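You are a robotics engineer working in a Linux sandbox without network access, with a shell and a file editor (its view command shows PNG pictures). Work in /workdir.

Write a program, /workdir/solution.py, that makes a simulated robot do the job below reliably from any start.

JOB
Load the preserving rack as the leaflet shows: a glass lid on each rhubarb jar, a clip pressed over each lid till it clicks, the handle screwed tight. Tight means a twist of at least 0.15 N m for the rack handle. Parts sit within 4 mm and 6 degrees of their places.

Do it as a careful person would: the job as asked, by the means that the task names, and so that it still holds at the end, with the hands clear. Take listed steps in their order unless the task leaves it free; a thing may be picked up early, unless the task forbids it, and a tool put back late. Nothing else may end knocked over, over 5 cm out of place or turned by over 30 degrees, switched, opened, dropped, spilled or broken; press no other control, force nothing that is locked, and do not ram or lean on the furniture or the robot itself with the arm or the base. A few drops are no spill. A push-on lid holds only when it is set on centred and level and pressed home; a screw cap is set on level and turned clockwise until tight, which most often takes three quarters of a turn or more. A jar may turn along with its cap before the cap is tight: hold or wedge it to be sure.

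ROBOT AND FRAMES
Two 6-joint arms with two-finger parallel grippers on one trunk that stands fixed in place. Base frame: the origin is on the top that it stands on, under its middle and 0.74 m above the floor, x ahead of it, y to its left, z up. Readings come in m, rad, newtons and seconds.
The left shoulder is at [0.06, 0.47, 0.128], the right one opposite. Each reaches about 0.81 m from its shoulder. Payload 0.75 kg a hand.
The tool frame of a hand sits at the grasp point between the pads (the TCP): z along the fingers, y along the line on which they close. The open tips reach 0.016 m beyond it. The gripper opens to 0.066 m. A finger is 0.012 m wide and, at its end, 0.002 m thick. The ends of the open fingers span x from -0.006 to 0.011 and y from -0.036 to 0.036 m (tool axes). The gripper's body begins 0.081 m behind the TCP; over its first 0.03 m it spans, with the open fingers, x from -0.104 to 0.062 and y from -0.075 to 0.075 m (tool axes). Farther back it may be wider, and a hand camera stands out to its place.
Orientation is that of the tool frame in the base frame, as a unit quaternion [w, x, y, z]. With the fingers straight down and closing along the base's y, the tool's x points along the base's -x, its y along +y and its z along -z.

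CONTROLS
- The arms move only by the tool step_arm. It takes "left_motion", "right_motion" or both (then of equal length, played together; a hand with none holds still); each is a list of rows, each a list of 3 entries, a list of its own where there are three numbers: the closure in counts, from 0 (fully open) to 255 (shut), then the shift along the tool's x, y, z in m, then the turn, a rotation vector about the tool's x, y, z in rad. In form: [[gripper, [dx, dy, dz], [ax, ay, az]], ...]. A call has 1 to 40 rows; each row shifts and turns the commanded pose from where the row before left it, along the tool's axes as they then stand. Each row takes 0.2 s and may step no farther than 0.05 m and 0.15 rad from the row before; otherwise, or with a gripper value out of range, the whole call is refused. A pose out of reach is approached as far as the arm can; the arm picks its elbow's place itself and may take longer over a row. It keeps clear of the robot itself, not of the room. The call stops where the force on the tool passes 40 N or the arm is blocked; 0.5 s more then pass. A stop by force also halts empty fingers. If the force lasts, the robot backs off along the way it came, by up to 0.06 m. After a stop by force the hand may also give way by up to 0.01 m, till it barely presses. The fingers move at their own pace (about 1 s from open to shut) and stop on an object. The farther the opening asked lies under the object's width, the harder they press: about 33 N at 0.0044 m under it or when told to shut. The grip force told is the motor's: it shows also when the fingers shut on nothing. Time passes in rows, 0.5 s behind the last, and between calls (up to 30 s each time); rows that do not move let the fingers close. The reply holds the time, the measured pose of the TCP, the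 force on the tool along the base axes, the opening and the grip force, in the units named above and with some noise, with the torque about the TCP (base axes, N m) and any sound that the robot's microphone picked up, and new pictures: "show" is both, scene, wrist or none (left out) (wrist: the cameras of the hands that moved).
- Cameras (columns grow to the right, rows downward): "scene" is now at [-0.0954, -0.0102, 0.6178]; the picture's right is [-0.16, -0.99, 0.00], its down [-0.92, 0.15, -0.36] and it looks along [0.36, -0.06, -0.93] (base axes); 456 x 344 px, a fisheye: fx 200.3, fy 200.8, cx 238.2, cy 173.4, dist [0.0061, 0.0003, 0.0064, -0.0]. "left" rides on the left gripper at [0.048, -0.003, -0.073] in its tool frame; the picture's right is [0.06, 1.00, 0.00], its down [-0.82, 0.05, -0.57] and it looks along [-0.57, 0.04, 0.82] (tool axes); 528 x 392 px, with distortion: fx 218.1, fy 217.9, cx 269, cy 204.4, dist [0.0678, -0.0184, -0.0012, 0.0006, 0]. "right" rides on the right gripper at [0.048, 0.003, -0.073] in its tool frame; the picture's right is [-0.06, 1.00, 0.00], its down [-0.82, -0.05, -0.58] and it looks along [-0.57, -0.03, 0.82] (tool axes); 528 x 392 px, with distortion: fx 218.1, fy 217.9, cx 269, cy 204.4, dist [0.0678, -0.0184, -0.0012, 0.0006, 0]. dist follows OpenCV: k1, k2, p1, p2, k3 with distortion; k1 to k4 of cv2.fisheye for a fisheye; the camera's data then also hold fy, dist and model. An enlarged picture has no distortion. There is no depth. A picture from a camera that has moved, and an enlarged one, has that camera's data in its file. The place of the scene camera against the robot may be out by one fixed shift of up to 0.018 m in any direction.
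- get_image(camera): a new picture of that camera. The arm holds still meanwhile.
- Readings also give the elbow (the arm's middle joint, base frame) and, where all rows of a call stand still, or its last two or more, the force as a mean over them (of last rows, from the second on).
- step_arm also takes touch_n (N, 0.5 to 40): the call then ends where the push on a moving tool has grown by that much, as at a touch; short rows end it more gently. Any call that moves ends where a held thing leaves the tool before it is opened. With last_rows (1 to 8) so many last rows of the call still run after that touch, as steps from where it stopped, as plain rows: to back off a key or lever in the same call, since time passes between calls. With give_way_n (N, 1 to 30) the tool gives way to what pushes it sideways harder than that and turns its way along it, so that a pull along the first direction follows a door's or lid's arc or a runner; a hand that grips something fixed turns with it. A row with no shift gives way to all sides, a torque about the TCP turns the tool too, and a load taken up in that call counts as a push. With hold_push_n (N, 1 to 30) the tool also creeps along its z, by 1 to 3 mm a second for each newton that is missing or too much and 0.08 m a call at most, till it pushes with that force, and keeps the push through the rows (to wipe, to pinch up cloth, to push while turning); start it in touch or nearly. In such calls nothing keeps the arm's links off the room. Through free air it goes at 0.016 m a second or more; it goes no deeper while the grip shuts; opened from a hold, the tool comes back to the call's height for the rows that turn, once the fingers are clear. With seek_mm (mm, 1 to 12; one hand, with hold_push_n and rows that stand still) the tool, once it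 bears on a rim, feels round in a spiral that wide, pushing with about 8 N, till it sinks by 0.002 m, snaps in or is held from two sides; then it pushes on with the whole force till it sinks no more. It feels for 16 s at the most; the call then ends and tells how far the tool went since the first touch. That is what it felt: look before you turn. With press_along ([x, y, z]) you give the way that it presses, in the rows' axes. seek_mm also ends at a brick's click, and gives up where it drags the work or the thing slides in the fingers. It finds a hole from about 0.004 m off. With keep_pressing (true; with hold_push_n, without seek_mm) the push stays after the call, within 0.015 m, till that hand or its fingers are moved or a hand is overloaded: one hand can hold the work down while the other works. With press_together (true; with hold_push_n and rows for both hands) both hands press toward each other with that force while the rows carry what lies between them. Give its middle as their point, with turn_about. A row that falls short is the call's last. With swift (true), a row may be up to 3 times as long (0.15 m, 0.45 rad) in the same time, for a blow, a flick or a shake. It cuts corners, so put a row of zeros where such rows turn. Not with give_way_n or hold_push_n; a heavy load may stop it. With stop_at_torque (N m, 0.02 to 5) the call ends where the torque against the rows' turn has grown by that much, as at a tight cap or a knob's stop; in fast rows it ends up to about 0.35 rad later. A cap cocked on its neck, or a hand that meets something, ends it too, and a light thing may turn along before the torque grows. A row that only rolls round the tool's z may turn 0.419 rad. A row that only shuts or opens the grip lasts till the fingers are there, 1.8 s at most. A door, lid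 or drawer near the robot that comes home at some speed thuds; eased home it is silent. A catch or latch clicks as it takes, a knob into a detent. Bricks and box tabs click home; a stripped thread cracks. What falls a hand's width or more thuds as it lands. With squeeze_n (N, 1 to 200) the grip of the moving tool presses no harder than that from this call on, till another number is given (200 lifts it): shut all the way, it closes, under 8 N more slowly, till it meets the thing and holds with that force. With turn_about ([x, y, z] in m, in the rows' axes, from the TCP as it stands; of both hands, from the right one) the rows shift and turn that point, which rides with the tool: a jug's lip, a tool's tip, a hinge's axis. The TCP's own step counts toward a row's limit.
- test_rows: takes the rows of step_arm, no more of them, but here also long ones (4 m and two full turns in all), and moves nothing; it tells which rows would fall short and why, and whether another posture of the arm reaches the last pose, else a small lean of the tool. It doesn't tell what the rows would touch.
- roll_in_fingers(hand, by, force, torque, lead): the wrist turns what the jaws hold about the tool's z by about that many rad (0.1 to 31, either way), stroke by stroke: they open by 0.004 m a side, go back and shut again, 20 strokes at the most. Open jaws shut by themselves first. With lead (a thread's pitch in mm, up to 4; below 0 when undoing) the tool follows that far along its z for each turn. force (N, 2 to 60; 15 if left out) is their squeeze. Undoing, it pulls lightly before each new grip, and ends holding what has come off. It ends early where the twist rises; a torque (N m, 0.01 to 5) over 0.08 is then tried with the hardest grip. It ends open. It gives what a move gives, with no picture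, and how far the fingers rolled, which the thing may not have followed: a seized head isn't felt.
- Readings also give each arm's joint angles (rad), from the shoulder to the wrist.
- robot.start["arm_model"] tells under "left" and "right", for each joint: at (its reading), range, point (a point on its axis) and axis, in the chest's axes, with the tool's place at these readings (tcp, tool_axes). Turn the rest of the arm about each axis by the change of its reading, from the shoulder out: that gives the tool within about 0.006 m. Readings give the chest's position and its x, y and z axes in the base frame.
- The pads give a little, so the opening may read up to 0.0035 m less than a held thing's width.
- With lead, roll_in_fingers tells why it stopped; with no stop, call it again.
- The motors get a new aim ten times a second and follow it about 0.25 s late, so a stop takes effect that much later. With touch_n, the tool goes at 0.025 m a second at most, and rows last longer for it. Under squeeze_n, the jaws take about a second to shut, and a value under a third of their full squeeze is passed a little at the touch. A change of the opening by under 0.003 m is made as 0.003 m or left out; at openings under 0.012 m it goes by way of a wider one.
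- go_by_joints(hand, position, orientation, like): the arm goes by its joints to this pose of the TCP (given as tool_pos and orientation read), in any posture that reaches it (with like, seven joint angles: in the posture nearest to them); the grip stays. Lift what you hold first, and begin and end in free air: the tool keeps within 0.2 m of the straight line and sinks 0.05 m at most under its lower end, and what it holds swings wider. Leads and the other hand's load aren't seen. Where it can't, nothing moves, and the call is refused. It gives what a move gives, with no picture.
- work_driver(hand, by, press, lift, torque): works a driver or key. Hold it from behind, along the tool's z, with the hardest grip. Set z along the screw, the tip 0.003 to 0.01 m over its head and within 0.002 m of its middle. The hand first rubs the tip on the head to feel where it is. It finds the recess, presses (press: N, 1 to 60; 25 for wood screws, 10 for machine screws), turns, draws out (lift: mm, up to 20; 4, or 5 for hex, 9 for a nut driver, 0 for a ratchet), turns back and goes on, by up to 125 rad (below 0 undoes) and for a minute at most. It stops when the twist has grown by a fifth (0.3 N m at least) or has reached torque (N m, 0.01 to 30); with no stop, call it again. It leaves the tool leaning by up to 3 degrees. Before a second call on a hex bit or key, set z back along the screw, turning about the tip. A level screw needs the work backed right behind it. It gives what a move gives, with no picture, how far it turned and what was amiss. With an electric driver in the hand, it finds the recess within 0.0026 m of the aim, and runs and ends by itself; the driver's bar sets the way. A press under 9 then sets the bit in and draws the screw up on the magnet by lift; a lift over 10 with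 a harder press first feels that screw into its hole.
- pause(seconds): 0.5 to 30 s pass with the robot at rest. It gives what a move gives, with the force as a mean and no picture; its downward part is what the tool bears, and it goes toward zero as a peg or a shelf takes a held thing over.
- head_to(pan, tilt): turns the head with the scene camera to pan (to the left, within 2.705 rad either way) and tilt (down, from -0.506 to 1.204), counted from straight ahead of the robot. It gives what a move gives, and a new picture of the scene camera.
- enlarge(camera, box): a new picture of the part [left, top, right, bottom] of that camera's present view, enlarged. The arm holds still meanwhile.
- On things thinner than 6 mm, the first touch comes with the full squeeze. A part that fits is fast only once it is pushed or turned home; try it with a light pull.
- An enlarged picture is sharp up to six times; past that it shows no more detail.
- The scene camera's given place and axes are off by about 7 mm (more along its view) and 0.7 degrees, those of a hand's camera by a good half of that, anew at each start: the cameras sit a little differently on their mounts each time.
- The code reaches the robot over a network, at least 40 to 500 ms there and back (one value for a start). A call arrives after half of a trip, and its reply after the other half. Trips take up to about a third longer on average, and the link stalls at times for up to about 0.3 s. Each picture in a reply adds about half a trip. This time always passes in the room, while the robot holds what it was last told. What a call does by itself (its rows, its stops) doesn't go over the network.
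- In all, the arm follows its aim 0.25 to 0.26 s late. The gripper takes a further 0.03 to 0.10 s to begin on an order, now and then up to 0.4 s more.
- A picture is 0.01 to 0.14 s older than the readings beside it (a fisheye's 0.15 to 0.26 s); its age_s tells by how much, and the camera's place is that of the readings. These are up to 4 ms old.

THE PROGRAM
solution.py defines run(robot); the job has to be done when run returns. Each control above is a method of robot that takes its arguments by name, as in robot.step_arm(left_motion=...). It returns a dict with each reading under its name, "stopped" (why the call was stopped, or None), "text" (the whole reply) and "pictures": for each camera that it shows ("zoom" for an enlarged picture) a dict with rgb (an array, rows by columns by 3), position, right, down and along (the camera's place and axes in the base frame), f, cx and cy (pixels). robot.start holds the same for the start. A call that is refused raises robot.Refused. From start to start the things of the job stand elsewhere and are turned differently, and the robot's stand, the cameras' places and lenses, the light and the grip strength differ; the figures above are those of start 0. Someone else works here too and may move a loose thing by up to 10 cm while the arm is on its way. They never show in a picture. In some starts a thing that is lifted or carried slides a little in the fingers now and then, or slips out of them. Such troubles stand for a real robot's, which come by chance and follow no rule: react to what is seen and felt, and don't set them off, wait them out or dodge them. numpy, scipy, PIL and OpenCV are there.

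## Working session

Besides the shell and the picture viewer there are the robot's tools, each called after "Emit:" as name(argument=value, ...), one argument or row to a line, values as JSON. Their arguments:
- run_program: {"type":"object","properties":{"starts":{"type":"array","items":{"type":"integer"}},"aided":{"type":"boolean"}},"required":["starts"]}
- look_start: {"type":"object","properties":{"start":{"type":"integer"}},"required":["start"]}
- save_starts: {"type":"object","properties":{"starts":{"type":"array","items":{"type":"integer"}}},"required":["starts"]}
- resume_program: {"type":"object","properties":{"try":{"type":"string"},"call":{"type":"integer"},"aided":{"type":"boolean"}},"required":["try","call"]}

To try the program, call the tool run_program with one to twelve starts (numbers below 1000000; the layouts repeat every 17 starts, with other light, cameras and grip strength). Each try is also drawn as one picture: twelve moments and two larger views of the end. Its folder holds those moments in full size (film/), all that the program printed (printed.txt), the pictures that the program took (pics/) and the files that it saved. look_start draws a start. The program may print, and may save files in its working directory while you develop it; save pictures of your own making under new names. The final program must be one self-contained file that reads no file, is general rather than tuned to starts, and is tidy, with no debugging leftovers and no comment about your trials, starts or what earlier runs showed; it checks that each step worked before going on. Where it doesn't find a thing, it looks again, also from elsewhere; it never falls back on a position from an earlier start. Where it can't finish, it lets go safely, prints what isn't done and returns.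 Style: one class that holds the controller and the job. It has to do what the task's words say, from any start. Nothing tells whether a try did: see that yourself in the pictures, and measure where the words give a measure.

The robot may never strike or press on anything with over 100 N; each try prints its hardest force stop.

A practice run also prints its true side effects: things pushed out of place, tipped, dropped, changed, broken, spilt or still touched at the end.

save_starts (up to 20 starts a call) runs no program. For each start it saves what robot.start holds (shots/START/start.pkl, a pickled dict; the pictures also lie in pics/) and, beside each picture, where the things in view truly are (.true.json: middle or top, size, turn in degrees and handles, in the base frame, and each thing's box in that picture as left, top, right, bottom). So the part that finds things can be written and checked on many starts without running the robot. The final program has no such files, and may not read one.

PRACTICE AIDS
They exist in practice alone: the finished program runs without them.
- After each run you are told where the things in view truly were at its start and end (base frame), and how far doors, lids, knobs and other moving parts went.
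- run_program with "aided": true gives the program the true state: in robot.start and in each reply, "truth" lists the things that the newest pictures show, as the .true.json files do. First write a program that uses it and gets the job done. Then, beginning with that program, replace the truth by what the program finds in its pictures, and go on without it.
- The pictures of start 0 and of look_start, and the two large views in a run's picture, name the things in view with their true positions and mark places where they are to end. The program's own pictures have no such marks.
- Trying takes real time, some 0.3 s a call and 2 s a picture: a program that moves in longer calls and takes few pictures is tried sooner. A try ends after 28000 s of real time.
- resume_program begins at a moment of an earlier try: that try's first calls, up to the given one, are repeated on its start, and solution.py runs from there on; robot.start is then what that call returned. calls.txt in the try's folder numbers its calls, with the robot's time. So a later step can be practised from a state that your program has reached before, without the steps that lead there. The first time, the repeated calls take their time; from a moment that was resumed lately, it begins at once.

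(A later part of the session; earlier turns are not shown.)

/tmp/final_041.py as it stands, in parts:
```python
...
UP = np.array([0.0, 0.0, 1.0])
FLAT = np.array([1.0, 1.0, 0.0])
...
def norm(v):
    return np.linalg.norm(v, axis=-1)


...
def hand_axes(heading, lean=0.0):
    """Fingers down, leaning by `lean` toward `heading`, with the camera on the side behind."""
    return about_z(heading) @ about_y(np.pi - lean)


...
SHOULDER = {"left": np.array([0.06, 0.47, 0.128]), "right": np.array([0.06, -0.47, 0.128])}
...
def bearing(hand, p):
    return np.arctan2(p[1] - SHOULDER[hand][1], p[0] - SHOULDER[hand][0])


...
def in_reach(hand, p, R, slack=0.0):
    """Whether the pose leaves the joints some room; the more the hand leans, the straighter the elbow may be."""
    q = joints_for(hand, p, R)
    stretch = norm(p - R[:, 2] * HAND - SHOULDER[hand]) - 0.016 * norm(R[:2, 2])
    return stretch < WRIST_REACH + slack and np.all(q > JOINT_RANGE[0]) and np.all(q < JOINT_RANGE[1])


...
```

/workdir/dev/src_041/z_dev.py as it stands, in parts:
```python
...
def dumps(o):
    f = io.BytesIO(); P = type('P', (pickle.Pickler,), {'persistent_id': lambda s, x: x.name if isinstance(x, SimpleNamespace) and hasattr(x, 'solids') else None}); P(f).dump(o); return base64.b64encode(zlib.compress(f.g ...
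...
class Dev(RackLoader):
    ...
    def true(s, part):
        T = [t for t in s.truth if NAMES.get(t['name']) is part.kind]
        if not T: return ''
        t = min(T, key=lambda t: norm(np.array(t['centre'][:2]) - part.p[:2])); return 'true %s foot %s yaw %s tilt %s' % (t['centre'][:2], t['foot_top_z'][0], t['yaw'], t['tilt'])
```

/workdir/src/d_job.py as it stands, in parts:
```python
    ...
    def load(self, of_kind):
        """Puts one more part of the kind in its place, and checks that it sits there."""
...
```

```bash
cd /workdir; cat src/c_control.py
```

```text
# ---------------------------------------------------------------- the job

TRIES = 4
SURE = 0.3

# Twists as the wrist reads them, in N m, with some 0.05 of its own friction: the one aimed at, and
# the one that will do if the rack turns along.  THREAD is the least that the handle turns till then, in rad.
TIGHT, FIRM, THREAD = 0.3, 0.22, 12

# A clip slides away from the arm as it is pressed, so it is aimed this much short of the lid's middle.
CLIP_DRIFT = 0.0013

# Where the handle's foot feels for the stud, in steps of 1.6 mm along and across the camera's line of sight.
STUD_SEARCH = [(-1, 0), (-2, 0), (0, 0), (-1, 1), (-1, -1), (-3, 0), (1, 0), (0, 1), (0, -1), (-2, 1), (-2, -1)]

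# The feet of the arms and the camera's mast: x, y, radius and top.
FIXTURES = np.array([[*SHOULDER["left"][:2], 0.105, 0.3], [*SHOULDER["right"][:2], 0.105, 0.3], [0, 0, 0.06, 0.7]])

TILES = [np.array([x, y, 0.0]) for x in (0.1, 0.4, 0.7) for y in (-0.25, 0.05, 0.35)]

# The leaflet stands in the left arm's way.  It waits behind the arm, and gets there by this lane
# (x, y, yaw in degrees) between the arm's foot and the camera's mast.
LANE = [(np.array([x, y, 0.0]), about_z(np.radians(yaw))) for x, y, yaw in
        ((0.15, 0.265, 25), (0.05, 0.235, 8), (-0.05, 0.205, 5), (-0.14, 0.18, 12), (-0.21, 0.14, 30))]
RIDGE_AXES = turn([np.radians(150), 0, 0])
RIDGE_GRASP = RIDGE + 0.026 * RIDGE_AXES[:, 2]


class RackLoader:
    """The controller of the two arms and the job itself.  A step that goes wrong raises RuntimeError."""

    def __init__(self, robot):
        self.robot, self.now, self.clicked = robot, robot.start, False
        self.left, self.right = self.new_arm("left"), self.new_arm("right")
        self.lose_aim(self.left)
        self.lose_aim(self.right)
        self.scene_shift = np.zeros(3)
        self.leaflet = self.leaflet_home = self.rack = None
        self.leaflet_known = False
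        self.cups = [SimpleNamespace(point=cup, parts=[], tried=False) for cup in CUPS]
        self.stud = SimpleNamespace(point=np.zeros(3), parts=[], tried=False)
        self.loose, self.vacated, self.screwed = [], [], 0.0

    @staticmethod
    def new_arm(name):
        # aim: the commanded pose; way: how each joint last turned; trim and usual_trim: what the lag
        # model misses; skew: the turn from the read to the true axes; lens: the camera's shift.
        return SimpleNamespace(name=name, aim=None, aim_known=False, jaws=OPEN, held=None,
                               way=np.zeros(6), trim=np.zeros(6), usual_trim=np.zeros(6),
                               skew=np.eye(3), skew_doubt=0.06, lens=np.zeros(3))

    def assembly(self):
        """The rack and what is in place on it."""
        return [self.rack] + [part for slot in (*self.cups, self.stud) for part in slot.parts] if self.rack else []

    def parts(self):
        for arm in self.left, self.right:
            if arm.held:
                self.carried(arm)
        return self.assembly() + self.loose + ([self.leaflet] if self.leaflet else [])

    # ------------------------------------------------------------ readings

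    def call(self, control, **arguments):
        reply = getattr(self.robot, control)(**arguments)
        if "left_tool_pos" in reply:
            self.now = reply
        self.clicked |= any(sound in line for line in reply["text"].splitlines() if line.startswith("heard")
                            for sound in ("snap", "click"))
        return reply

    def read_pose(self, arm):
        w, x, y, z = self.now[arm.name + "_orientation"]
        return np.array(self.now[arm.name + "_tool_pos"]), Rotation.from_quat([x, y, z, w]).as_matrix()

    def read_joints(self, arm):
        rough = np.delete(self.now[arm.name + "_joint angles"], 2) * ([-1, 1, 1, -1, 1, -1] if arm is self.left else 1)
        return joints_for(arm.name, *self.read_pose(arm), rough)

    def opening(self, arm):
        return self.now[arm.name + "_opening"]

    def twist(self, arm):
        """The torque against a clockwise turn of the tool."""
        return -self.read_pose(arm)[1][:, 2] @ self.now[arm.name + "_wrist_torque"]

    @staticmethod
    def skew_at(arm, p):
        waist = about_z(bearing(arm.name, p))
        return waist @ arm.skew @ waist.T

    def pose(self, arm):
        p, R = self.read_pose(arm)
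        return p, self.skew_at(arm, p) @ R

    # ------------------------------------------------------------ motion

    def fix_aim(self, arm):
        """Makes the commanded pose known by commanding one; the hand must be in free air."""
        if not arm.aim_known:
            p, R = self.read_pose(arm)
            with suppress(self.robot.Refused):
                self.call("go_by_joints", hand=arm.name, position=(p + 0.012 * UP).tolist(),
                          orientation=list(self.now[arm.name + "_orientation"]))
                arm.aim, arm.aim_known, arm.trim = (p + 0.012 * UP, R), True, arm.usual_trim

    def lose_aim(self, arm):
        q = self.read_joints(arm)
        sag, play = joint_lag(arm.name, q)
        arm.aim, arm.aim_known = chain(arm.name, q + sag + arm.way * play)[2], False

    def play(self, arm, rows, **options):
        short = False
        for first in range(0, len(rows), 40):
            reply = self.call("step_arm", **{arm.name + "_motion": rows[first:first + 40]}, **options)
            stop, short = reply["stopped"] or "", short or "out of reach" in reply["text"]
            if stop:
                arm.aim, arm.aim_known, arm.way = self.read_pose(arm), False, np.zeros(6)
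            elif short:
                self.lose_aim(arm)
            if arm.held and ("left the tool" in stop or self.opening(arm) < arm.held.kind.width / 2):
                lost, arm.held = self.carried(arm), None
                raise RuntimeError(f"the {lost.kind.name} slipped out of the fingers")
            if stop:
                raise RuntimeError(stop)

    @staticmethod
    def still(arm, count=1):
        return [[arm.jaws, [0, 0, 0], [0, 0, 0]]] * count

    @staticmethod
    def rows_to(arm, pose):
        rows = []
        for p, R in between(arm.aim, pose, 0.049, 0.148):
            last_p, last_R = arm.aim
            rows.append([arm.jaws, (last_R.T @ (p - last_p)).tolist(), turn_of(last_R.T @ R).tolist()])
            arm.aim = p, R
        return rows

    def glide(self, arm, poses, pace=0.035, learn=True):
        """Moves through the poses in straight lines, leading each joint by its sag and friction."""
        q, start, rows, shoulder_way = self.read_joints(arm), self.pose(arm), [], arm.way[1]
        origin = start[0]
        for end in poses:
            for p, R in between(start, end, pace, min(0.12, 4 * pace + 0.02)):
                ahead = joints_for(arm.name, p, self.skew_at(arm, p).T @ R, q)
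                arm.way, q = np.clip(arm.way + (ahead - q) / 0.002, -1, 1), ahead
                if arm.aim_known and (norm(p - origin) > 0.05 or arm.way[1] * shoulder_way < -0.5):
                    arm.trim = arm.usual_trim
                sag, play = joint_lag(arm.name, q)
                rows += self.rows_to(arm, chain(arm.name, q + sag + arm.way * play + arm.trim)[2])
            start = end
        self.play(arm, rows + self.still(arm))
        if norm(self.pose(arm)[0] - start[0]) > (0.03 if arm.aim_known else 0.045):
            self.lose_aim(arm)
            raise RuntimeError(f"the {arm.name} hand does not get there")
        if learn:
            arm.trim = np.clip(arm.trim + q - self.read_joints(arm), -0.05, 0.05)
            if arm.aim_known:
                arm.usual_trim = 0.93 * arm.usual_trim + 0.07 * arm.trim

    def shift(self, arm, step, pace=0.01, learn=True):
        p, R = self.pose(arm)
        self.glide(arm, [(p + step, R)], pace, learn)

    def steer(self, arm, point, goal, leeway=0.0009, headroom=0.002):
        """Brings a point that rides with the tool to the goal.

        The last millimetres sideways are left to the wrist, whose joints have the least friction.
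        """
        miss = np.full(3, np.inf)
        for _ in range(6):
            p, R = self.pose(arm)
            before, miss, lever = miss, goal - p - R @ point, R @ (point + [0, 0, HAND])
            if norm(miss) > 0.006 and norm(miss - before) < 0.25 * norm(miss):
                raise RuntimeError(f"the {arm.name} hand is held up")
            if abs(miss[2]) > headroom or norm(miss[:2]) > 0.004:
                self.shift(arm, miss, 0.008)
            elif norm(miss[:2]) > leeway and -lever[2] > 0.7 * norm(lever):
                step = miss * FLAT - UP * (miss[:2] @ lever[:2]) / lever[2]
                turned = turn(np.cross(lever, step) / (lever @ lever)) @ R
                self.glide(arm, [(p + (turned - R)[:, 2] * HAND, turned)])
            else:
                return

    def roll(self, arm, angle):
        count = int(abs(angle) / 0.4) + 1
        arm.aim = arm.aim[0], arm.aim[1] @ about_z(angle)
        self.play(arm, [[arm.jaws, [0, 0, 0], [0, 0, angle / count]]] * count + self.still(arm))

    def grip(self, arm, opening):
        arm.jaws = int(round(SHUT * (1 - opening / FULL_OPENING)))
        self.play(arm, self.still(arm))

    # ------------------------------------------------------------ room to move

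    def carried(self, arm):
        """The held part, with its pose brought up to date."""
        part = arm.held
        p, R = self.pose(arm)
        part.p, part.R = p + R @ part.grasp[0], R @ part.grasp[1]
        return part

    def obstacles(self, but=None):
        """Rows of x, y, radius and top for everything that stands about."""
        return np.reshape([[*(part.p + part.R @ [x, y, 0])[:2], radius, part.p[2] + top]
                           for part in without(self.parts(), [self.left.held, self.right.held, but])
                           for x, y, radius, _, top in part.kind.solids], (-1, 4))

    @staticmethod
    def intrusion(points, obstacles, margin, ground=0.0):
        """How far the points would have to rise to clear the obstacles within the margin."""
        near = norm(points[:, None, :2] - obstacles[:, :2]) < obstacles[:, 2] + margin
        return ((near * obstacles[:, 3]).max(1, initial=ground) - points[:, 2]).max()

    def bulk(self, arm):
        """Points on the gripper and on the foot of what it holds, in tool axes."""
        points = [gripper_points(self.opening(arm))]
        if arm.held:
            p, R = arm.held.grasp
            points += [(ring(radius, foot, n=8)[:, :3] + [x, y, 0]) @ R.T + p
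                       for x, y, radius, foot, _ in arm.held.kind.solids]
        return np.vstack(points)

    def raised_path(self, arm, stops):
        """Poses from here through the stops, raised over what is in the way; a held part stays low."""
        poses, bulk, obstacles = [self.pose(arm)], self.bulk(arm), self.obstacles()
        for stop in stops:
            poses += between(poses[-1], stop, 0.015, 0.07)
        places = np.array([p for p, _ in poses])
        along = np.r_[0, np.cumsum(norm(np.diff(places[:, :2], axis=0)))]
        gap = 0.014 if arm.held and arm.held.kind is not LEAFLET else 0.03
        least = places[:, 2] + gap + [self.intrusion(p + bulk @ R.T, obstacles, 0.012, BOARD) for p, R in poses]
        apart = np.abs(along[:, None] - along)
        places[:, 2] = np.max([(least - np.maximum(apart - 0.015, 0)).max(1),
                               places[0, 2] - 0.5 * along, places[-1, 2] - 0.5 * apart[-1]], axis=0)
        return [(p, R) for p, (_, R) in zip(places, poses)]

    def travel(self, arm, p, R):
        """Goes to the pose, round or over what is in the way; the hand may turn the long way round."""
        self.fix_aim(arm)
        start_p, start_R = self.pose(arm)
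        half_turned, across = start_R @ turn(turn_of(start_R.T @ R) / 2), unit(np.cross(UP, p - start_p))

        def cost(poses):
            places = np.array([place for place, _ in poses])
            length = norm(np.diff(places[:, :2], axis=0)).sum()
            return length * (1 + 20 * places[:, 2].mean()) + sum(not in_reach(arm.name, *pose) for pose in poses)

        halfways = [((start_p + p) / 2 + aside * across, half_turned)
                    for aside in (0, -0.04, 0.04, -0.08, 0.08, -0.13, 0.13)]
        if abs(self.read_joints(arm)[5] - joints_for(arm.name, p, R)[5]) > 2:
            halfways.append(((start_p + p) / 2, about_z(np.pi) @ half_turned))
        poses = min((self.raised_path(arm, [halfway, (p, R)]) for halfway in halfways), key=cost)
        if arm.held:
            self.glide(arm, poses + [(p, R)], 0.022)
        else:
            self.glide(arm, poses[::2] + [poses[-1], (p, R)], 0.04)

    def rest(self, arm):
        x, y, _ = self.pose(arm)[0]
        if arm is self.left and x < 0.1 < y:
            self.follow_lane(arm, *LANE[0], 0.09)
        p, R = SHOULDER[arm.name] * FLAT + [0.3, 0, 0.24], hand_axes(0)
        self.travel(arm, p + UP * max(self.intrusion(p + self.bulk(arm) @ R.T, self.obstacles(), 0.03) + 0.04, 0), R)

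    # ------------------------------------------------------------ seeing with the hands

    def hand_view(self, arm):
        """A picture of the hand's camera, from where the camera truly is, with the fingers blanked."""
        view = make_view(self.call("get_image", camera=arm.name)["pictures"][arm.name], by_hand=True)
        p, R = self.pose(arm)
        skew = self.skew_at(arm, p)
        view.eye, view.axes = p + skew @ (view.eye - p) + R @ arm.lens, view.axes @ skew.T
        w = self.opening(arm) / 2
        corners = np.array([[0.008, w - 0.001, 0.017], [-0.005, w - 0.001, 0.017], [-0.03, w + 0.003, -0.05],
                            [0.024, w + 0.004, -0.05], [0.024, w + 0.033, -0.055], [0.008, w + 0.003, 0.017]])
        for side in (-1, 1):
            rim = np.linspace(corners, np.roll(corners, -1, 0), 6).reshape(-1, 3) * [1, side, 1]
            cv2.fillConvexPoly(view.hidden, cv2.convexHull(project(view, rim @ R.T + p).astype(np.int32)), 1)
        return view

    def find_lens(self, arm):
        """Tells from the open fingertips how the camera sits on its mount."""
        view = self.hand_view(arm)
        view.hidden[:] = 0
        p, R = self.pose(arm)
        edges = moved(finger_outline(self.opening(arm)), p, R)
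        shifts = grid(0.008, 0.001, np.arange(-0.014, 0.015, 0.002)) @ view.axes
        shift = shifts[shift_scores(view, edges, shifts).argmax()]
        shift, _, quality = track(view, edges, p, [0.005] * 3 + [1e-5] * 3, shift, reaches=(3, 2, 2, 1, 1))
        if quality > SURE:
            arm.lens = arm.lens - R.T @ shift
        self.note("lens", round(quality, 2), arm.lens * 1e3)

    def fit(self, view, parts, mark, search, lean):
        """Fits the parts, as one body, to the view: a shift, a turn about the mark, and the quality."""
        edges, shifts = visible_edges(view.eye, parts, self.parts()), [np.zeros(3)]
        if search and len(edges):
            shifts = grid(search, 0.002, (-0.008, 0, 0.008))
            shifts = shifts[peaks(shifts, shift_scores(view, edges[::1 + len(edges) // 300], shifts), 4, 0.008)]
        spread = [0.01 if search else 0.003] * 3 + [lean, lean, 0.1 if search else 0.02]
        schedules = [REACHES, FAR_REACHES] if search and parts[0].kind is RACK else [REACHES]
        shift, spin, quality = max((track(view, edges, mark, spread, shift, reaches=reaches)
                                    for shift in shifts for reaches in schedules), key=lambda fit: fit[2])
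        self.note("locate", view, moved(moved(edges, -mark, np.eye(3)), mark + shift, spin), parts, shift, spin, quality)
        return shift, spin, quality

    def locate(self, arm, view, parts, mark, search, least=0.25):
        """Brings the poses of the parts up to date; how standing ones seem to lean corrects the arm's skew.

        `mark` is the point of them that is to come out truest.
        """
        fallen = parts[0].kind is FALLEN_JAR
        shift, spin, quality = self.fit(view, parts, mark, search, 0.1 if fallen else arm.skew_doubt)
        if quality < least:
            raise RuntimeError(f"the {parts[0].kind.name} is not where it was")
        if fallen:
            return adopt(parts, [copied(part, mark, shift, spin) for part in parts])
        p, yaw = self.pose(arm)[0], about_z(yaw_of(spin))
        level = turn(-turn_of(spin @ yaw.T) * (1.0 if arm.skew_doubt > 0.03 else 0.6))
        waist = about_z(bearing(arm.name, p))
        arm.skew, arm.skew_doubt = waist.T @ level @ waist @ arm.skew, max(0.02, arm.skew_doubt / 2)
        view.eye, view.axes = p + level @ (view.eye - p), view.axes @ level.T
        for part in parts:
            part.p, part.R = p + level @ (mark + shift - p) + yaw @ (part.p - mark), yaw @ part.R

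    def locate_rack(self, view, point, search):
        """Locates the rack with its load, truest at a point of it; if it fits poorly, looks farther.

        It does not look as far as the next cup, which is too like this one.
        """
        body = self.assembly()
        quality = self.fit(view, body, self.on_rack(point), search, self.left.skew_doubt)[2]
        if quality < 0.38:
            places = [(max(quality + 0.06, 0.35), posed(body, 0), search)]
            for _, seen in sightings(view, body, grid(0.052, 0.004), np.radians(np.arange(-30, 31, 6)),
                                     [self.left.held] if self.left.held else []):
                adopt(body, seen)
                places.append((self.fit(view, body, self.on_rack(point), 0.008, self.left.skew_doubt)[2], seen, 0.008))
            _, seen, search = best_of(places)
            adopt(body, seen)
            self.note("wide", [round(place[0], 2) for place in places], (self.rack.p - places[0][1][0].p) * 1e3)
        self.locate(self.left, view, body, self.on_rack(point), search)

    def locate_held(self, arm, view):
        """Measures how the held part lies between the pads; tells whether it is in sight and has not swung round."""
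        part, (p, R) = self.carried(arm), self.pose(arm)
        pads, spread = p + R[:, 2] * part.kind.depth, [0.003, 0.001, 0.003, 0.02, 0.06, 0.02]

        def fitted(swing, search):
            seen = copied(part, pads, 0, turn(swing * R[:, 1]))
            edges, shifts = visible_edges(view.eye, [seen], []), grid(search, 0.001)[:, [0, 2, 1]] @ R.T
            shift = shifts[shift_scores(view, edges, shifts).argmax()]
            shift, spin, quality = track(view, edges, pads, spread, shift, R, REACHES if search else REACHES[2:])
            return quality - 0.06 * (search > 0) - 0.04 * (swing != 0), swing, copied(seen, pads, shift, spin)

        fits, least = [fitted(0, 0), fitted(0, 0.014)], 0.6 * part.kind.sure
        if best_of(fits)[0] < least:
            fits += [fitted(swing, 0.024) for swing in np.arange(-6, 7) * 0.15]
        quality, swing, seen = best_of(fits)
        self.note("held", view, visible_edges(view.eye, [seen], []), [part], R.T @ (seen.p - part.p), R.T @ seen.R @ part.R.T @ R, quality)
        if quality >= least:
            part.grasp = R.T @ (seen.p - p), R.T @ seen.R
        return quality >= least and abs(swing) < 0.2

    # ------------------------------------------------------------ seeing the whole table

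    def scene_view(self, control, **arguments):
        view = make_view(*self.call(control, camera="scene", **arguments)["pictures"].values())
        view.eye = view.eye + self.scene_shift
        return view

    def face(self, pan, tilt):
        self.call("head_to", pan=pan, tilt=tilt)
        return self.scene_view("get_image")

    def lookouts(self):
        """Batches of views, each with the middle of the ground it covers: from the head, then from the hands."""
        overview, batch = self.face(0.3, 1.05), []
        for middle in TILES:
            corners = project(overview, middle + grid(0.19, 0.19, (0, 0.12)))
            box = np.clip([corners.min(0), corners.max(0)], 0, overview.hidden.shape[::-1])
            batch.append((self.scene_view("enlarge", box=box.round().astype(int).ravel().tolist()), middle))
        yield batch
        for arm, x, y in (self.left, 0.6, 0.3), (self.left, 0.45, 0.05), (self.right, 0.2, -0.15):
            middle = np.array([x, y, 0.0])
            heading = bearing(arm.name, middle)
            self.travel(arm, middle + about_z(heading) @ [-0.09, 0, 0.22], hand_axes(heading, 0.1))
            view = self.hand_view(arm)
            self.rest(arm)
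            yield [(view, middle)]

    def survey(self):
        """Finds the rack and the parts not yet on it; returns those that the head saw, with their lines of sight."""
        body = self.assembly() or [new_part(RACK, TILES[0], np.pi / 4)]
        wanted = {of_kind.name: lacking(of_kind, body) for of_kind in (JAR, LID, CLIP, HANDLE)}
        racks, found, unsearched, by_head = [], [], [], None
        for batch in self.lookouts():
            for view, middle in batch:
                racks += sightings(view, posed(body, (middle - body[0].p) * FLAT), grid(0.16, 0.008),
                                   np.radians(np.arange(-40, 41, 5)), count=2)
            unsearched += batch
            quality, seen = best_of(racks)
            if quality < 0.26:
                continue
            self.rack = body[0]
            adopt(body, seen)
            for (view, middle), kinds in product(unsearched, ([JAR], [LID], [CLIP], [HANDLE, HOLDER])):
                if wanted[kinds[0].name]:
                    guess = [new_part(of_kind, middle + BOARD * UP) for of_kind in kinds]
                    angles = np.arange(4) * np.pi / 4 if kinds[0] is CLIP else [0]
                    found += [(*pair, view) for pair in sightings(view, guess, grid(0.16, 0.005), angles, body, 7)]
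            self.loose, missing, unsearched, by_head = [], dict(wanted), [], []
            for quality, parts, view in sorted(found, key=lambda find: -find[0]):
                off_rack = norm((parts[0].p - self.rack.p)[:2]) > 0.09
                new = all(norm(parts[0].p - other.p) > 0.04 for other in self.loose)
                if quality > SURE and off_rack and new and missing[parts[0].kind.name]:
                    self.loose += parts
                    missing[parts[0].kind.name] -= 1
                    by_head += [(part, part.p - view.eye) for part in parts if not view.by_hand]
                    self.note("found", quality, parts[0])
            self.note("survey", round(best_of(racks)[0], 2), self.rack.p * 1e3, missing)
            if not any(missing.values()):
                break
        if by_head is None:
            raise RuntimeError("the rack is not in sight")
        return by_head
```

```bash
cd /workdir; grep -n "HANDLE\|HOLDER" src/a_geometry.py src/b_vision.py; cat src/z_dev.py; cat src/t5.py src/t10.py; cat mk.sh mkfinal.sh; ls; ls tries 2>/dev/null | tail -20
```

```text
src/b_vision.py:212:HANDLE = kind("handle", handle_outline, [[0, 0, 0.006, 0, 0.107], [0, 0, 0.017, 0.107, 0.141]],
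src/b_vision.py:217:HOLDER = kind("holder", holder_outline, [[0, 0, 0.018, 0, 0.04]])
src/b_vision.py:227:    return (1 if of_kind is HANDLE else len(CUPS)) - sum(part.kind is of_kind for part in parts)


import pickle, time, re, base64, zlib, io, traceback
np.set_printoptions(precision=1, suppress=True, linewidth=200)
NAMES = {'rhubarb jar': JAR, 'glass lid': LID, 'spring clip': CLIP, 'rack handle': HANDLE, 'preserving rack': RACK, 'preserving rack leaflet': LEAFLET}
KINDS = {k.name: k for k in list(globals().values()) if isinstance(k, SimpleNamespace) and hasattr(k, 'solids')}
def dumps(o):
    f = io.BytesIO(); P = type('P', (pickle.Pickler,), {'persistent_id': lambda s, x: x.name if isinstance(x, SimpleNamespace) and hasattr(x, 'solids') else None}); P(f).dump(o); return base64.b64encode(zlib.compress(f.getvalue())).decode()
def loads(b): return type('U', (pickle.Unpickler,), {'persistent_load': lambda s, n: KINDS[n]})(io.BytesIO(zlib.decompress(base64.b64decode(b)))).load()
def draw(view, edges, scale=2):
    im = cv2.resize(((np.clip(np.exp(view.log) - 12, 0, 255)[:, :, ::-1] / 255.) ** .75 * 255).astype(np.uint8), None, fx=scale, fy=scale, interpolation=cv2.INTER_CUBIC)
    u, _, ok = edge_pixels(view, edges[:, :3], edges[:, 3:6])
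    for q, c in zip(u[ok], edges[ok, 6]): cv2.circle(im, tuple(int(z) for z in (q + .5) * scale), 1, [(0, 255, 255), (255, 0, 0), (0, 255, 0)][int(c)], -1)
    return im
class Dev(RackLoader):
    def __init__(s, robot):
        super().__init__(robot); s.log = []; s.marks = {}; s.text = open('notes.txt', 'w'); s.truth = robot.start.get('truth') or []; s.fits = []; s.last = None
    def call(s, control, **k):
        r = super().call(control, **k)
        if r.get('truth'): s.truth = r['truth']
        s.log.append((control, k, {a: b for a, b in r.items() if a != 'pictures'}, {c: {a: b for a, b in p.items() if a != 'rgb'} for c, p in r.get('pictures', {}).items()}))
        if r.get('stopped'): s.say('STOPPED', r['stopped'])
        for line in r['text'].split('\n'):
            if not re.match(r'(left|right)_|time_s|chest|head pan|(left|right) joints allow|taken|stops so far|stopped|[\d.]+ times', line): s.say('TEXT', line[:400])
        return r
    def say(s, *a): print(len(s.log), *a, file=s.text, flush=True)
    def glide(s, arm, poses, *a, **k):
        p0 = s.pose(arm)[0]; super().glide(arm, poses, *a, **k); p, R = s.pose(arm); B = about_z(bearing(arm.name, p)).T
        s.say('  glide', arm.name[0], B @ (poses[-1][0] - p0) * 1e3, 'err', B @ (p - poses[-1][0]) * 1e3, 'trim', arm.trim * 1e3, 'F', np.array(s.now[arm.name + '_ft_force']))
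    def note(s, what, *a):
        if what in ('locate', 'held'):
            view, edges, parts, shift, spin, q = a
            s.say(what, parts[0].kind.name, 'shift', shift * 1e3, 'turn', np.degrees(turn_of(spin)), 'q %.2f' % q, 'skew', np.degrees(turn_of(s.left.skew)))
            cv2.imwrite('v%03d_%s_%s.jpg' % (len(s.log), what, parts[0].kind.name), draw(view, edges), [1, 80])
            s.fits.append((len(s.log), what, view.eye.copy(), view.axes.copy(), [(p.kind.name, p.p.copy(), p.R.copy()) for p in parts], [(p.kind.name, p.p.copy(), p.R.copy()) for p in s.parts()], shift, spin, q, s.pose(s.left)))
        elif what == 'leaflet':
            view, q, P = a; s.say('leaflet q %.2f' % q, P.p * 1e3, np.degrees([yaw_of(P.R), tilt_of(P.R)]), s.true(P))
            cv2.imwrite('v%03d_leaflet.jpg' % len(s.log), draw(view, visible_edges(view.eye, [P], [])), [1, 80])
        elif what == 'fallen':
            P = a[1]; P and s.say('fallen', P.kind.name, 'q %.2f' % a[0], (P.p + P.R[:, 2] * P.kind.height / 2) * 1e3, 'tilt, top', np.degrees([tilt_of(P.R), np.arctan2(P.R[1, 2], P.R[0, 2])]), s.lying())
        elif what == 'found': s.say('  found', a[1].kind.name, '%.2f' % a[0], a[1].p * 1e3)
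        elif what in ('over', 'down'):
            arm = s.left; part = s.carried(arm)
            if part.kind is HANDLE:
                s.say('TRUE', s.true(part), s.true(s.rack))
            s.say(what, part.kind.name, (part.p - s.seat(a[0], part.kind)) * 1e3, 'tilt %.1f' % np.degrees(tilt_of(part.R)))
        elif what == 'inspect': s.say('inspect', a[0].kind.name, *a[1:], s.true(a[0]))
        elif what == 'done': s.play(s.left, s.still(s.left)); s.say('DONE', a[0], 't %.0f' % s.now['time_s']); s.mark(a[0])
        elif what == 'trouble': s.say('TROUBLE', a[0], [f.name for f in traceback.extract_tb(a[0].__traceback__)][1:])
        else: s.say(what, *a)
    def lying(s): return [(t['name'], t['centre'], t['tilt'], t['yaw']) for t in s.truth if t['name'] in NAMES and t['tilt'] > 12]
    def topple(s, rng):
        arm = s.left; part = arm.held; obst = s.obstacles()
        for _ in range(20000):
            home = np.array([.29, -.05, 0]) if part.kind is JAR else np.array([.53, .22, 0])
            foot = home + np.r_[rng.uniform(-.1, .1, 2), .009 + part.kind.solids[0, 2] * .7 + (.01 if part.kind is CLIP else 0)]
            Rp = about_z(rng.uniform(-3.14, 3.14)) @ turn([.75 if part.kind is JAR else .6, 0, 0]) @ about_z(rng.uniform(-3.14, 3.14) if part.kind is JAR else rng.choice([0, np.pi]))
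            R = Rp @ part.grasp[1].T; p = foot - R @ part.grasp[0]
            if np.all(norm(obst[:, :2] - foot[:2]) > obst[:, 2] + .04) and all(in_reach('left', *q) for q in between(s.pose(arm), (p, R), .03, .1)) and s.intrusion(p + gripper_points(.066) @ R.T, obst, .01, BOARD) < -.006 and abs(Rp[:, 2] @ R[:, 1]) < .3 + abs(part.grasp[1][1, 2]) and abs(R[2, 1]) < .25: break
        s.travel(arm, p, R); s.say('TOPPLE', part.kind.name, foot * 1e3, np.degrees(np.arctan2(Rp[1, 2], Rp[0, 2])))
        arm.held = None; s.grip(arm, FULL_OPENING); s.shift(arm, .03 * UP, learn=False)
    def save(s): pickle.dump(s.log, open('log.pkl', 'wb')); pickle.dump(s.marks, open('marks.pkl', 'wb')); pickle.dump(s.fits, open('fits.pkl', 'wb'))
    def mark(s, name):
        s.marks[name] = (len(s.log), dumps({k: v for k, v in s.__dict__.items() if k not in ('robot', 'now', 'log', 'text', 'marks', 'truth', 'fits')}))
    def restore(s, blob): s.__dict__.update(loads(blob))
    def true(s, part):
        T = [t for t in s.truth if NAMES.get(t['name']) is part.kind]
        if not T: return ''
        t = min(T, key=lambda t: norm(np.array(t['centre'][:2]) - part.p[:2])); return 'true %s foot %s yaw %s tilt %s' % (t['centre'][:2], t['foot_top_z'][0], t['yaw'], t['tilt'])
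def run(robot):
    s = Dev(robot)
    try: s.run()
    finally: s.save()
def run(robot):
    s = Dev(robot)
    try:
        if all(s.attempt(step, s.withdraw) for step in (s.get_ready, s.park_leaflet)):
            old = loads(BLOB)
            for k in 'rack', 'cups', 'stud', 'leaflet_home': setattr(s, k, old[k])
            s.attempt(s.withdraw, s.free_hands); print(s.attempt(s.return_leaflet, s.withdraw))
    finally: s.save()
#!/bin/sh
cd /workdir/src && cat a_geometry.py b_vision.py c_control.py d_job.py z_dev.py "$@" > ../solution.py && cd .. && python3 -c "import solution"
#!/bin/sh
cd /workdir/src && { cat a_geometry.py b_vision.py c_control.py d_job.py | grep -v "self.note("; printf '\n\ndef run(robot):\n    RackLoader(robot).run()\n'; } > ../solution.py && cd .. && python3 -c "import solution"
dev
mk.sh
mkfinal.sh
pics
runs
shots
solution.py
src
start0
tools
view
```

```bash
cd /workdir; sed -n 150,235p src/b_vision.py; ls runs | tail -20; ls runs/*041* | head -40; cat /tmp/an.py
```

```text
def handle_outline(eye):
    shaft = np.vstack([flanks(0.0047, 0.036, 0.106, eye, n=12), flanks(0.0078, 0.001, 0.028, eye, n=6),
                       near_half(ring(0.0075, 0.0, n=16), eye)])
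    shoulder = far_half(ring(0.0157, 0.1354, n=24), eye)
    return np.vstack([shaft[~behind_cylinder(shaft[:, :3], eye, 0.0165, 0.114, 0.141)],
                      flanks(0.0157, 0.1144, 0.1354, eye), near_half(ring(0.0157, 0.1144, n=24), eye),
                      ring(0.0118, 0.141, n=20), shoulder[radius_seen_at(shoulder, eye, 0.141) > 0.0133]])


def holder_outline(eye):
    top = ring(0.018, 0.04, RED, n=28)
    top[near_side(top, eye), CUE:] = ANY, 0.4
    return np.vstack([top, ring(0.0093, 0.04, DARK, n=16), flanks(0.018, 0.002, 0.038, eye, RED, n=6),
                      near_half(ring(0.018, 0, RED, n=28), eye)])


RIDGE = np.array([0, 0.056, 0.263])


def leaflet_outline(eye):
    """A leaning card on a flat foot, both paler than the table."""
    face = np.array([[-0.21, -0.093, 0.005], RIDGE - [0.21, 0, 0], RIDGE + [0.21, 0, 0], [0.21, -0.093, 0.005]])
    foot = np.array([[-0.21, -0.096, 0.002], [-0.21, 0.096, 0.002], [0.21, 0.096, 0.002], [0.21, -0.096, 0.002]])
    face = face[::1 if np.cross(face[3] - face[0], face[1] - face[0]) @ (eye - face[0]) > 0 else -1]
    sides = list(zip(face, np.roll(face, -1, 0)))
    low = np.vstack([segment(a, b, DARK, n) for a, b, n in zip(foot, foot[1:], (10, 20, 10))])
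    free = np.any([(low[:, :3] - eye) @ np.cross(a - eye, b - eye) < 0 for a, b in sides], axis=0)
    return np.vstack([segment(a, b, DARK, int(60 * norm(b - a))) for a, b in sides] + [low[free]])


def finger_outline(opening):
    lines = []
    for side in (-1, 1):
        front, rear = np.array([0.0075, side * opening / 2, 0.016]), np.array([-0.0025, side * opening / 2, 0.016])
        outer = front + [0, side * 0.002, 0]
        for a, b in ((outer + np.array([0.216, side * 0.397, -1]) * 0.025, outer),
                     (0.9 * front + 0.1 * rear, 0.1 * front + 0.9 * rear),
                     (rear, rear + np.array([-0.353, side * 0.095, -1]) * 0.03)):
            lines.append(segment(*((a, b)[::side]), DARK, 10))
    return np.vstack(lines)


def kind(name, outline, solids, **more):
    """`solids` are upright cylinders (x, y, radius, foot, top) that enclose the part."""
    solids = np.array(solids)
    return SimpleNamespace(name=name, outline=outline, solids=solids, height=solids[:, 4].max(), **more)


# sure: the quality of a fit that shows it is there; mark: the height that pictures fix best;
# grip: the height that the pads take; depth: where on the pads, beyond the TCP; width: between the pads;
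# lean: the most with which it is put in its place; seat: the height of its foot on the rack;
# entry: how far it slides down onto that seat.
JAR = kind("jar", jar_outline, [[0, 0, 0.029, 0, 0.074]],
           sure=0.36, mark=0.072, grip=0.06, depth=0.0, width=0.056, lean=0.36, seat=0.007, entry=0.02)
FALLEN_JAR = kind("fallen jar", fallen_jar_outline, JAR.solids,
                  sure=0.36, mark=0.055, grip=0.055, depth=0.0, width=0.056)
LID = kind("lid", lid_outline, [[0, 0, 0.029, 0.004, 0.018]],
           sure=0.36, mark=0.0085, grip=0.0135, depth=0.01, width=0.056, lean=0.36, seat=0.076, entry=0.006)
CLIP = kind("clip", clip_outline,
            [[x, 0, 0.012, 0, 0.028] for x in (-0.023, -0.008, 0.008, 0.023)] + [[0, 0, 0.012, 0.027, 0.04]],
            sure=0.3, mark=0.03, grip=0.0355, depth=0.01, width=0.019, lean=0.22, seat=0.068, entry=0.026)
HANDLE = kind("handle", handle_outline, [[0, 0, 0.006, 0, 0.107], [0, 0, 0.017, 0.107, 0.141]],
              sure=0.2, mark=0.125, grip=0.124, depth=0.0, width=0.029, lean=np.inf, seat=0.02, entry=0.004)
RACK = kind("rack", rack_outline, [[x, y, 0.033, 0, CUP_RIM] for x, y, _ in CUPS])
LEAFLET = kind("leaflet", leaflet_outline, [[x, y, 0.04, 0, top] for x in np.linspace(-0.18, 0.18, 7)
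                                            for y, top in ((-0.06, 0.1), (-0.01, 0.2), (0.056, 0.265))], width=0.003)
HOLDER = kind("holder", holder_outline, [[0, 0, 0.018, 0, 0.04]])
BOARD = 0.009


def new_part(of_kind, p, yaw=0.0):
    return SimpleNamespace(kind=of_kind, p=np.array(p, float), R=about_z(yaw))


def lacking(of_kind, parts):
    """How many of the kind the job needs besides these parts."""
    return (1 if of_kind is HANDLE else len(CUPS)) - sum(part.kind is of_kind for part in parts)


def without(parts, unwanted):
    return [part for part in parts if not any(part is other for other in unwanted)]


def moved(edges, p, R):
    return np.column_stack([edges[:, :3] @ R.T + p, edges[:, 3:6] @ R.T, edges[:, CUE:]])
037_start140
037_start154
037_start156
037_start157
037_start160
037_start163
037_start164
038_start140
039_start165
039_start167
039_start175
040_start139
040_start140
040_start157
041_start200
041_start203
041_start207
041_start208
041_start209
041_start210
runs/041_start200:
calls.txt
film
film.png
pics
printed.txt
solution.py

runs/041_start203:
calls.txt
film
film.png
pics
printed.txt
solution.py

runs/041_start207:
calls.txt
film
film.png
pics
printed.txt
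solution.py

runs/041_start208:
calls.txt
film
film.png
pics
printed.txt
solution.py

runs/041_start209:
calls.txt
film
film.png
pics
printed.txt
solution.py

import sys,json,glob,cv2,numpy as np
sys.path.insert(0,'/tmp'); from final_041 import *
np.set_printoptions(precision=1,suppress=True,linewidth=200)
D='/workdir/runs/041_start208/pics/'
rack=new_part(RACK,[.38,.111,0],np.radians(29)); body=[rack]
for x,y in ((.442,.094),(.399,.172),(.363,.05),(.318,.129)):
    body+=[new_part(JAR,[x,y,.007]),new_part(LID,[x,y,.076]),new_part(CLIP,[x,y,.068],np.radians(30))]
Mc=np.array([[0.06,1.0,0.0],[-0.82,0.05,-0.57],[-0.57,0.04,0.82]]); u,_,vt=np.linalg.svd(Mc); Mc=u@vt; mp=np.array([.048,-.003,-.073])
grasp=None; ims=[]
for n in (702,705,708,711,730,740,756,767,780,792,802,816,830,841,850,862,865,870,893,903,918,927,937,946,958,975,989,1002,1015):
    j=json.load(open(D+f'{n}_left.json')); v=make_view(dict(j,rgb=cv2.imread(D+f'{n}_left.png')[:,:,::-1]))
    R=v.axes.T@Mc; p=v.eye-R@mp; w=.015
    corners=np.array([[0.008,w-0.001,0.017],[-0.005,w-0.001,0.017],[-0.03,w+0.003,-0.05],[0.024,w+0.004,-0.05],[0.024,w+0.033,-0.055],[0.008,w+0.003,0.017]])
    for side in(-1,1):
        rim=np.linspace(corners,np.roll(corners,-1,0),6).reshape(-1,3)*[1,side,1]; cv2.fillConvexPoly(v.hidden,cv2.convexHull(project(v,rim@R.T+p).astype(np.int32)),1)
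    H=new_part(HANDLE,p-UP*.124); best=(0,)
    for sh in grid(.008,.004)[:,[0,2,1]]@R.T:
        r=track(v,visible_edges(v.eye,[H],[]),p,[.004,.003,.004,.04,.08,.02],sh,R)
        if r[2]>best[0]: best=(r[2],*r)
    H=copied(H,p,best[1],best[2])
    e=visible_edges(v.eye,body,body+[H]); mark=np.array([.38,.111,.025]); sh=grid(.014,.002,(-.008,0,.008)); sh=sh[peaks(sh,shift_scores(v,e[::3],sh),3,.006)]
    s,spin,q=max((track(v,e,mark,[.01]*3+[.06,.06,.06],x) for x in sh),key=lambda f:f[2])
    B=about_z(heading_of(R)).T
    foot=spin.T@(H.p-mark-s); print(n,'tcp',B@(p-[.38,.111,0])*1e3,'lean %.0f'%np.degrees(tilt_of(-R)*0+np.arccos(-R[2,2])),'qH %.2f qR %.2f'%(best[0],q),'foot-stud',B@foot*1e3,'axis',np.degrees(B@spin.T@H.R[:,2])[:2],'rackshift',B@s*1e3,np.degrees(B@turn_of(spin)))
```

```bash
cd /workdir; grep -n "def tilt_of" -A3 src/a_geometry.py; grep -n "def sightings" -A28 src/b_vision.py; ls shots | head -40 | tr '\n' ' '; ls shots/0 shots/0/pics; python3 - <<'E'
import json
j=json.load(open('/workdir/shots/0/pics/000_scene.true.json')); print(type(j)); print(json.dumps(j)[:1500])
E
```

```text
57:def tilt_of(R):
58-    return np.arccos(np.clip(R[2, 2], -1, 1))
59-
60-
388:def sightings(view, parts, shifts, angles=(0.0,), others=(), count=3):
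389-    """The likeliest places of the parts, as one upright body: pairs of quality and posed copies, best first."""
390-    distance, step = norm(view.eye - parts[0].p), np.diff(np.unique(shifts[:, 0]))[0]
391-    blur = np.clip(round(0.4 * step * view.f[0] / distance), 1.5, 4)
392-    tiles, scores = np.round(shifts[:, :2] / (0.5 * distance)), np.zeros((len(angles), len(shifts)))
393-    for tile in np.unique(tiles, axis=0):
394-        inside = np.all(tiles == tile, axis=1)
395-        middle = shifts[inside].mean(0)
396-        for k, angle in enumerate(angles):
397-            body = posed(parts, middle, angle)
398-            edges = visible_edges(view.eye, body, body)
399-            scores[k, inside] = shift_scores(view, edges[::1 + len(edges) // 120], shifts[inside] - middle, blur)
400-    found = []
401-    for k in peaks(shifts, scores.max(0), count, max(0.02, 2.5 * step)):
402-        body = posed(parts, shifts[k], angles[scores[:, k].argmax()])
403-        edges = visible_edges(view.eye, body, body + list(others))
404-        shift, spin, quality = track(view, edges, body[0].p, [step, step, 0.004, 0.01, 0.01, 0.1])
405-        found.append((quality, posed(body, shift, yaw_of(spin))))
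406-    return sorted(found, key=lambda pair: -pair[0])
407-
408-
409-def best_of(pairs):
410-    return max(pairs, key=lambda pair: pair[0])
411-
412-
413-def spot_tipped(view, guesses, shifts, angles, spread, others=()):
414-    """Like `sightings`, for a part that need not be upright: each guess gives it a tip, which is then refined."""
415-    found = []
416-    for guess in guesses:
0 10 12 15 16 17 19 20 21 22 24 25 27 28 29 3 30 31 32 4 5 9 shots/0:
pics
start.pkl

shots/0/pics:
000_left.json
000_left.png
000_left.true.json
000_right.json
000_right.png
000_right.true.json
000_scene.json
000_scene.png
000_scene.true.json
<class 'dict'>
{"time_s": 0.0, "things": [{"name": "preserving rack", "centre": [0.358, 0.12, 0.014], "size": [0.166, 0.166, 0.027], "yaw": 35.0, "tilt": 0, "foot_top_z": [0.0, 0.027], "box": [158, 101, 211, 150]}, {"name": "rhubarb jar", "centre": [0.184, -0.119, 0.047], "size": [0.056, 0.056, 0.075], "yaw": 54.0, "tilt": 0, "foot_top_z": [0.009, 0.084], "box": [247, 137, 266, 163]}, {"name": "glass lid", "centre": [0.621, 0.126, 0.018], "size": [0.056, 0.056, 0.018], "yaw": 46.0, "tilt": 0, "foot_top_z": [0.009, 0.027], "box": [176, 72, 189, 83]}, {"name": "rhubarb jar", "centre": [0.269, -0.064, 0.047], "size": [0.056, 0.056, 0.075], "yaw": 22.0, "tilt": 0, "foot_top_z": [0.009, 0.084], "box": [227, 118, 243, 142]}, {"name": "glass lid", "centre": [0.677, 0.2, 0.018], "size": [0.056, 0.056, 0.018], "yaw": 46.0, "tilt": 0, "foot_top_z": [0.009, 0.027], "box": [161, 68, 173, 78]}, {"name": "rhubarb jar", "centre": [0.242, -0.222, 0.047], "size": [0.056, 0.056, 0.075], "yaw": 67.0, "tilt": 0, "foot_top_z": [0.009, 0.084], "box": [272, 119, 293, 145]}, {"name": "glass lid", "centre": [0.552, 0.191, 0.018], "size": [0.056, 0.056, 0.018], "yaw": 46.0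, "tilt": 0, "foot_top_z": [0.009, 0.027], "box": [161, 84, 175, 97]}, {"name": "rhubarb jar", "centre": [0.331, -0.156, 0.047], "size": [0.056, 0.056, 0.075], "yaw": 34.0, "tilt": 0, "foot_top_z": [0.009, 0.084], "box": [249, 101, 268, 126]}, {"name": "glass lid", "centre": [0.608, 0.265, 0.018], "size": [0.056, 0.056, 0.018], "yaw": 46.0, "tilt":
```

```bash
cd /workdir; cp dev/final_041.py /tmp/final_041.py; python3 - <<'E'
import sys,json,glob,numpy as np
sys.path.insert(0,'/tmp'); from final_041 import *
np.set_printoptions(precision=2,suppress=True,linewidth=200)
def lean(p):
    b=bearing('left',p)
    for l in np.radians(np.arange(0,73,2.5)):
        R=hand_axes(b,l); q=p*FLAT+UP*(.009+.124)
        if in_reach('left',q,R) and in_reach('left',q+.06*UP,R): return round(np.degrees(l))
seen=set()
for d in sorted(glob.glob('shots/*'),key=lambda s:int(s.split('/')[1])):
    n=int(d.split('/')[1])
    if n%17 in seen: continue
    seen.add(n%17)
    T=json.load(open(d+'/pics/000_scene.true.json'))['things']
    H=[np.array(t['centre']) for t in T if t['name']=='rack handle']
    S=sorted([(round(float(norm(np.array(t['centre'])[:2]-SHOULDER['left'][:2])),2),t['name'][-4:],lean(np.array(t['centre'])),t['centre'][:2]) for t in T if t['name'] in('rhubarb jar','glass lid','spring clip')])
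    print(n%17,'handle',H and (H[0],lean(H[0])),S[:3])
E
```

```text
0 handle (array([ 0.08, -0.15,  0.08]), 28) [(0.57, ' jar', 15, [0.269, -0.064]), (0.57, ' lid', 12, [0.552, 0.191]), (0.58, 'clip', 18, [0.635, 0.382])]
3 handle (array([ 0.05, -0.13,  0.08]), 20) [(0.52, ' lid', 2, [0.522, 0.23]), (0.55, ' lid', 10, [0.587, 0.296]), (0.56, ' jar', 12, [0.249, -0.06])]
4 handle (array([ 0.06, -0.15,  0.08]), 25) [(0.53, ' lid', 5, [0.533, 0.226]), (0.55, ' jar', 10, [0.24, -0.049]), (0.57, ' lid', 12, [0.598, 0.292])]
5 handle (array([ 0.06, -0.15,  0.08]), 25) [(0.55, ' jar', 10, [0.24, -0.049]), (0.55, ' lid', 10, [0.543, 0.199]), (0.57, ' lid', 15, [0.598, 0.273])]
9 handle (array([ 0.06, -0.14,  0.08]), 22) [(0.53, ' lid', 2, [0.52, 0.209]), (0.55, ' lid', 10, [0.579, 0.28]), (0.56, ' jar', 12, [0.254, -0.06])]
10 handle (array([ 0.06, -0.15,  0.08]), 28) [(0.53, ' lid', 5, [0.538, 0.23]), (0.56, ' jar', 12, [0.246, -0.061]), (0.56, ' lid', 12, [0.597, 0.301])]
12 handle (array([ 0.07, -0.15,  0.08]), 28) [(0.55, ' lid', 10, [0.54, 0.192]), (0.57, ' jar', 12, [0.256, -0.064]), (0.57, ' lid', 15, [0.595, 0.266])]
15 handle (array([ 0.1 , -0.1 ,  0.08]), 15) [(0.54, ' lid', 5, [0.558, 0.265]), (0.56, ' jar', 12, [0.296, -0.041]), (0.57, ' jar', 15, [0.204, -0.083])]
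16 handle (array([ 0.05, -0.14,  0.08]), 22) [(0.52, ' lid', 2, [0.519, 0.223]), (0.55, ' lid', 7, [0.579, 0.294]), (0.55, 'clip', 10, [0.611, 0.409])]
2 handle (array([ 0.07, -0.16,  0.08]), 28) [(0.55, ' lid', 10, [0.541, 0.196]), (0.55, 'clip', 10, [0.608, 0.392]), (0.56, ' jar', 12, [0.257, -0.057])]
7 handle (array([ 0.07, -0.15,  0.08]), 28) [(0.53, ' lid', 5, [0.537, 0.232]), (0.56, ' jar', 12, [0.253, -0.056]), (0.56, ' lid', 12, [0.596, 0.303])]
8 handle (array([ 0.07, -0.15,  0.08]), 28) [(0.55, ' jar', 10, [0.245, -0.047]), (0.55, ' lid', 10, [0.548, 0.21]), (0.58, ' lid', 15, [0.606, 0.281])]
11 handle (array([ 0.06, -0.15,  0.08]), 25) [(0.56, ' lid', 10, [0.551, 0.206]), (0.57, ' jar', 15, [0.256, -0.067]), (0.58, ' lid', 18, [0.611, 0.276])]
13 handle (array([ 0.06, -0.15,  0.08]), 28) [(0.51, ' lid', 0, [0.515, 0.233]), (0.54, ' jar', 7, [0.236, -0.042]), (0.54, ' lid', 5, [0.572, 0.305])]
14 handle (array([ 0.06, -0.16,  0.08]), 30) [(0.55, ' jar', 10, [0.241, -0.051]), (0.55, ' lid', 7, [0.536, 0.201]), (0.57, ' lid', 12, [0.593, 0.274])]
```

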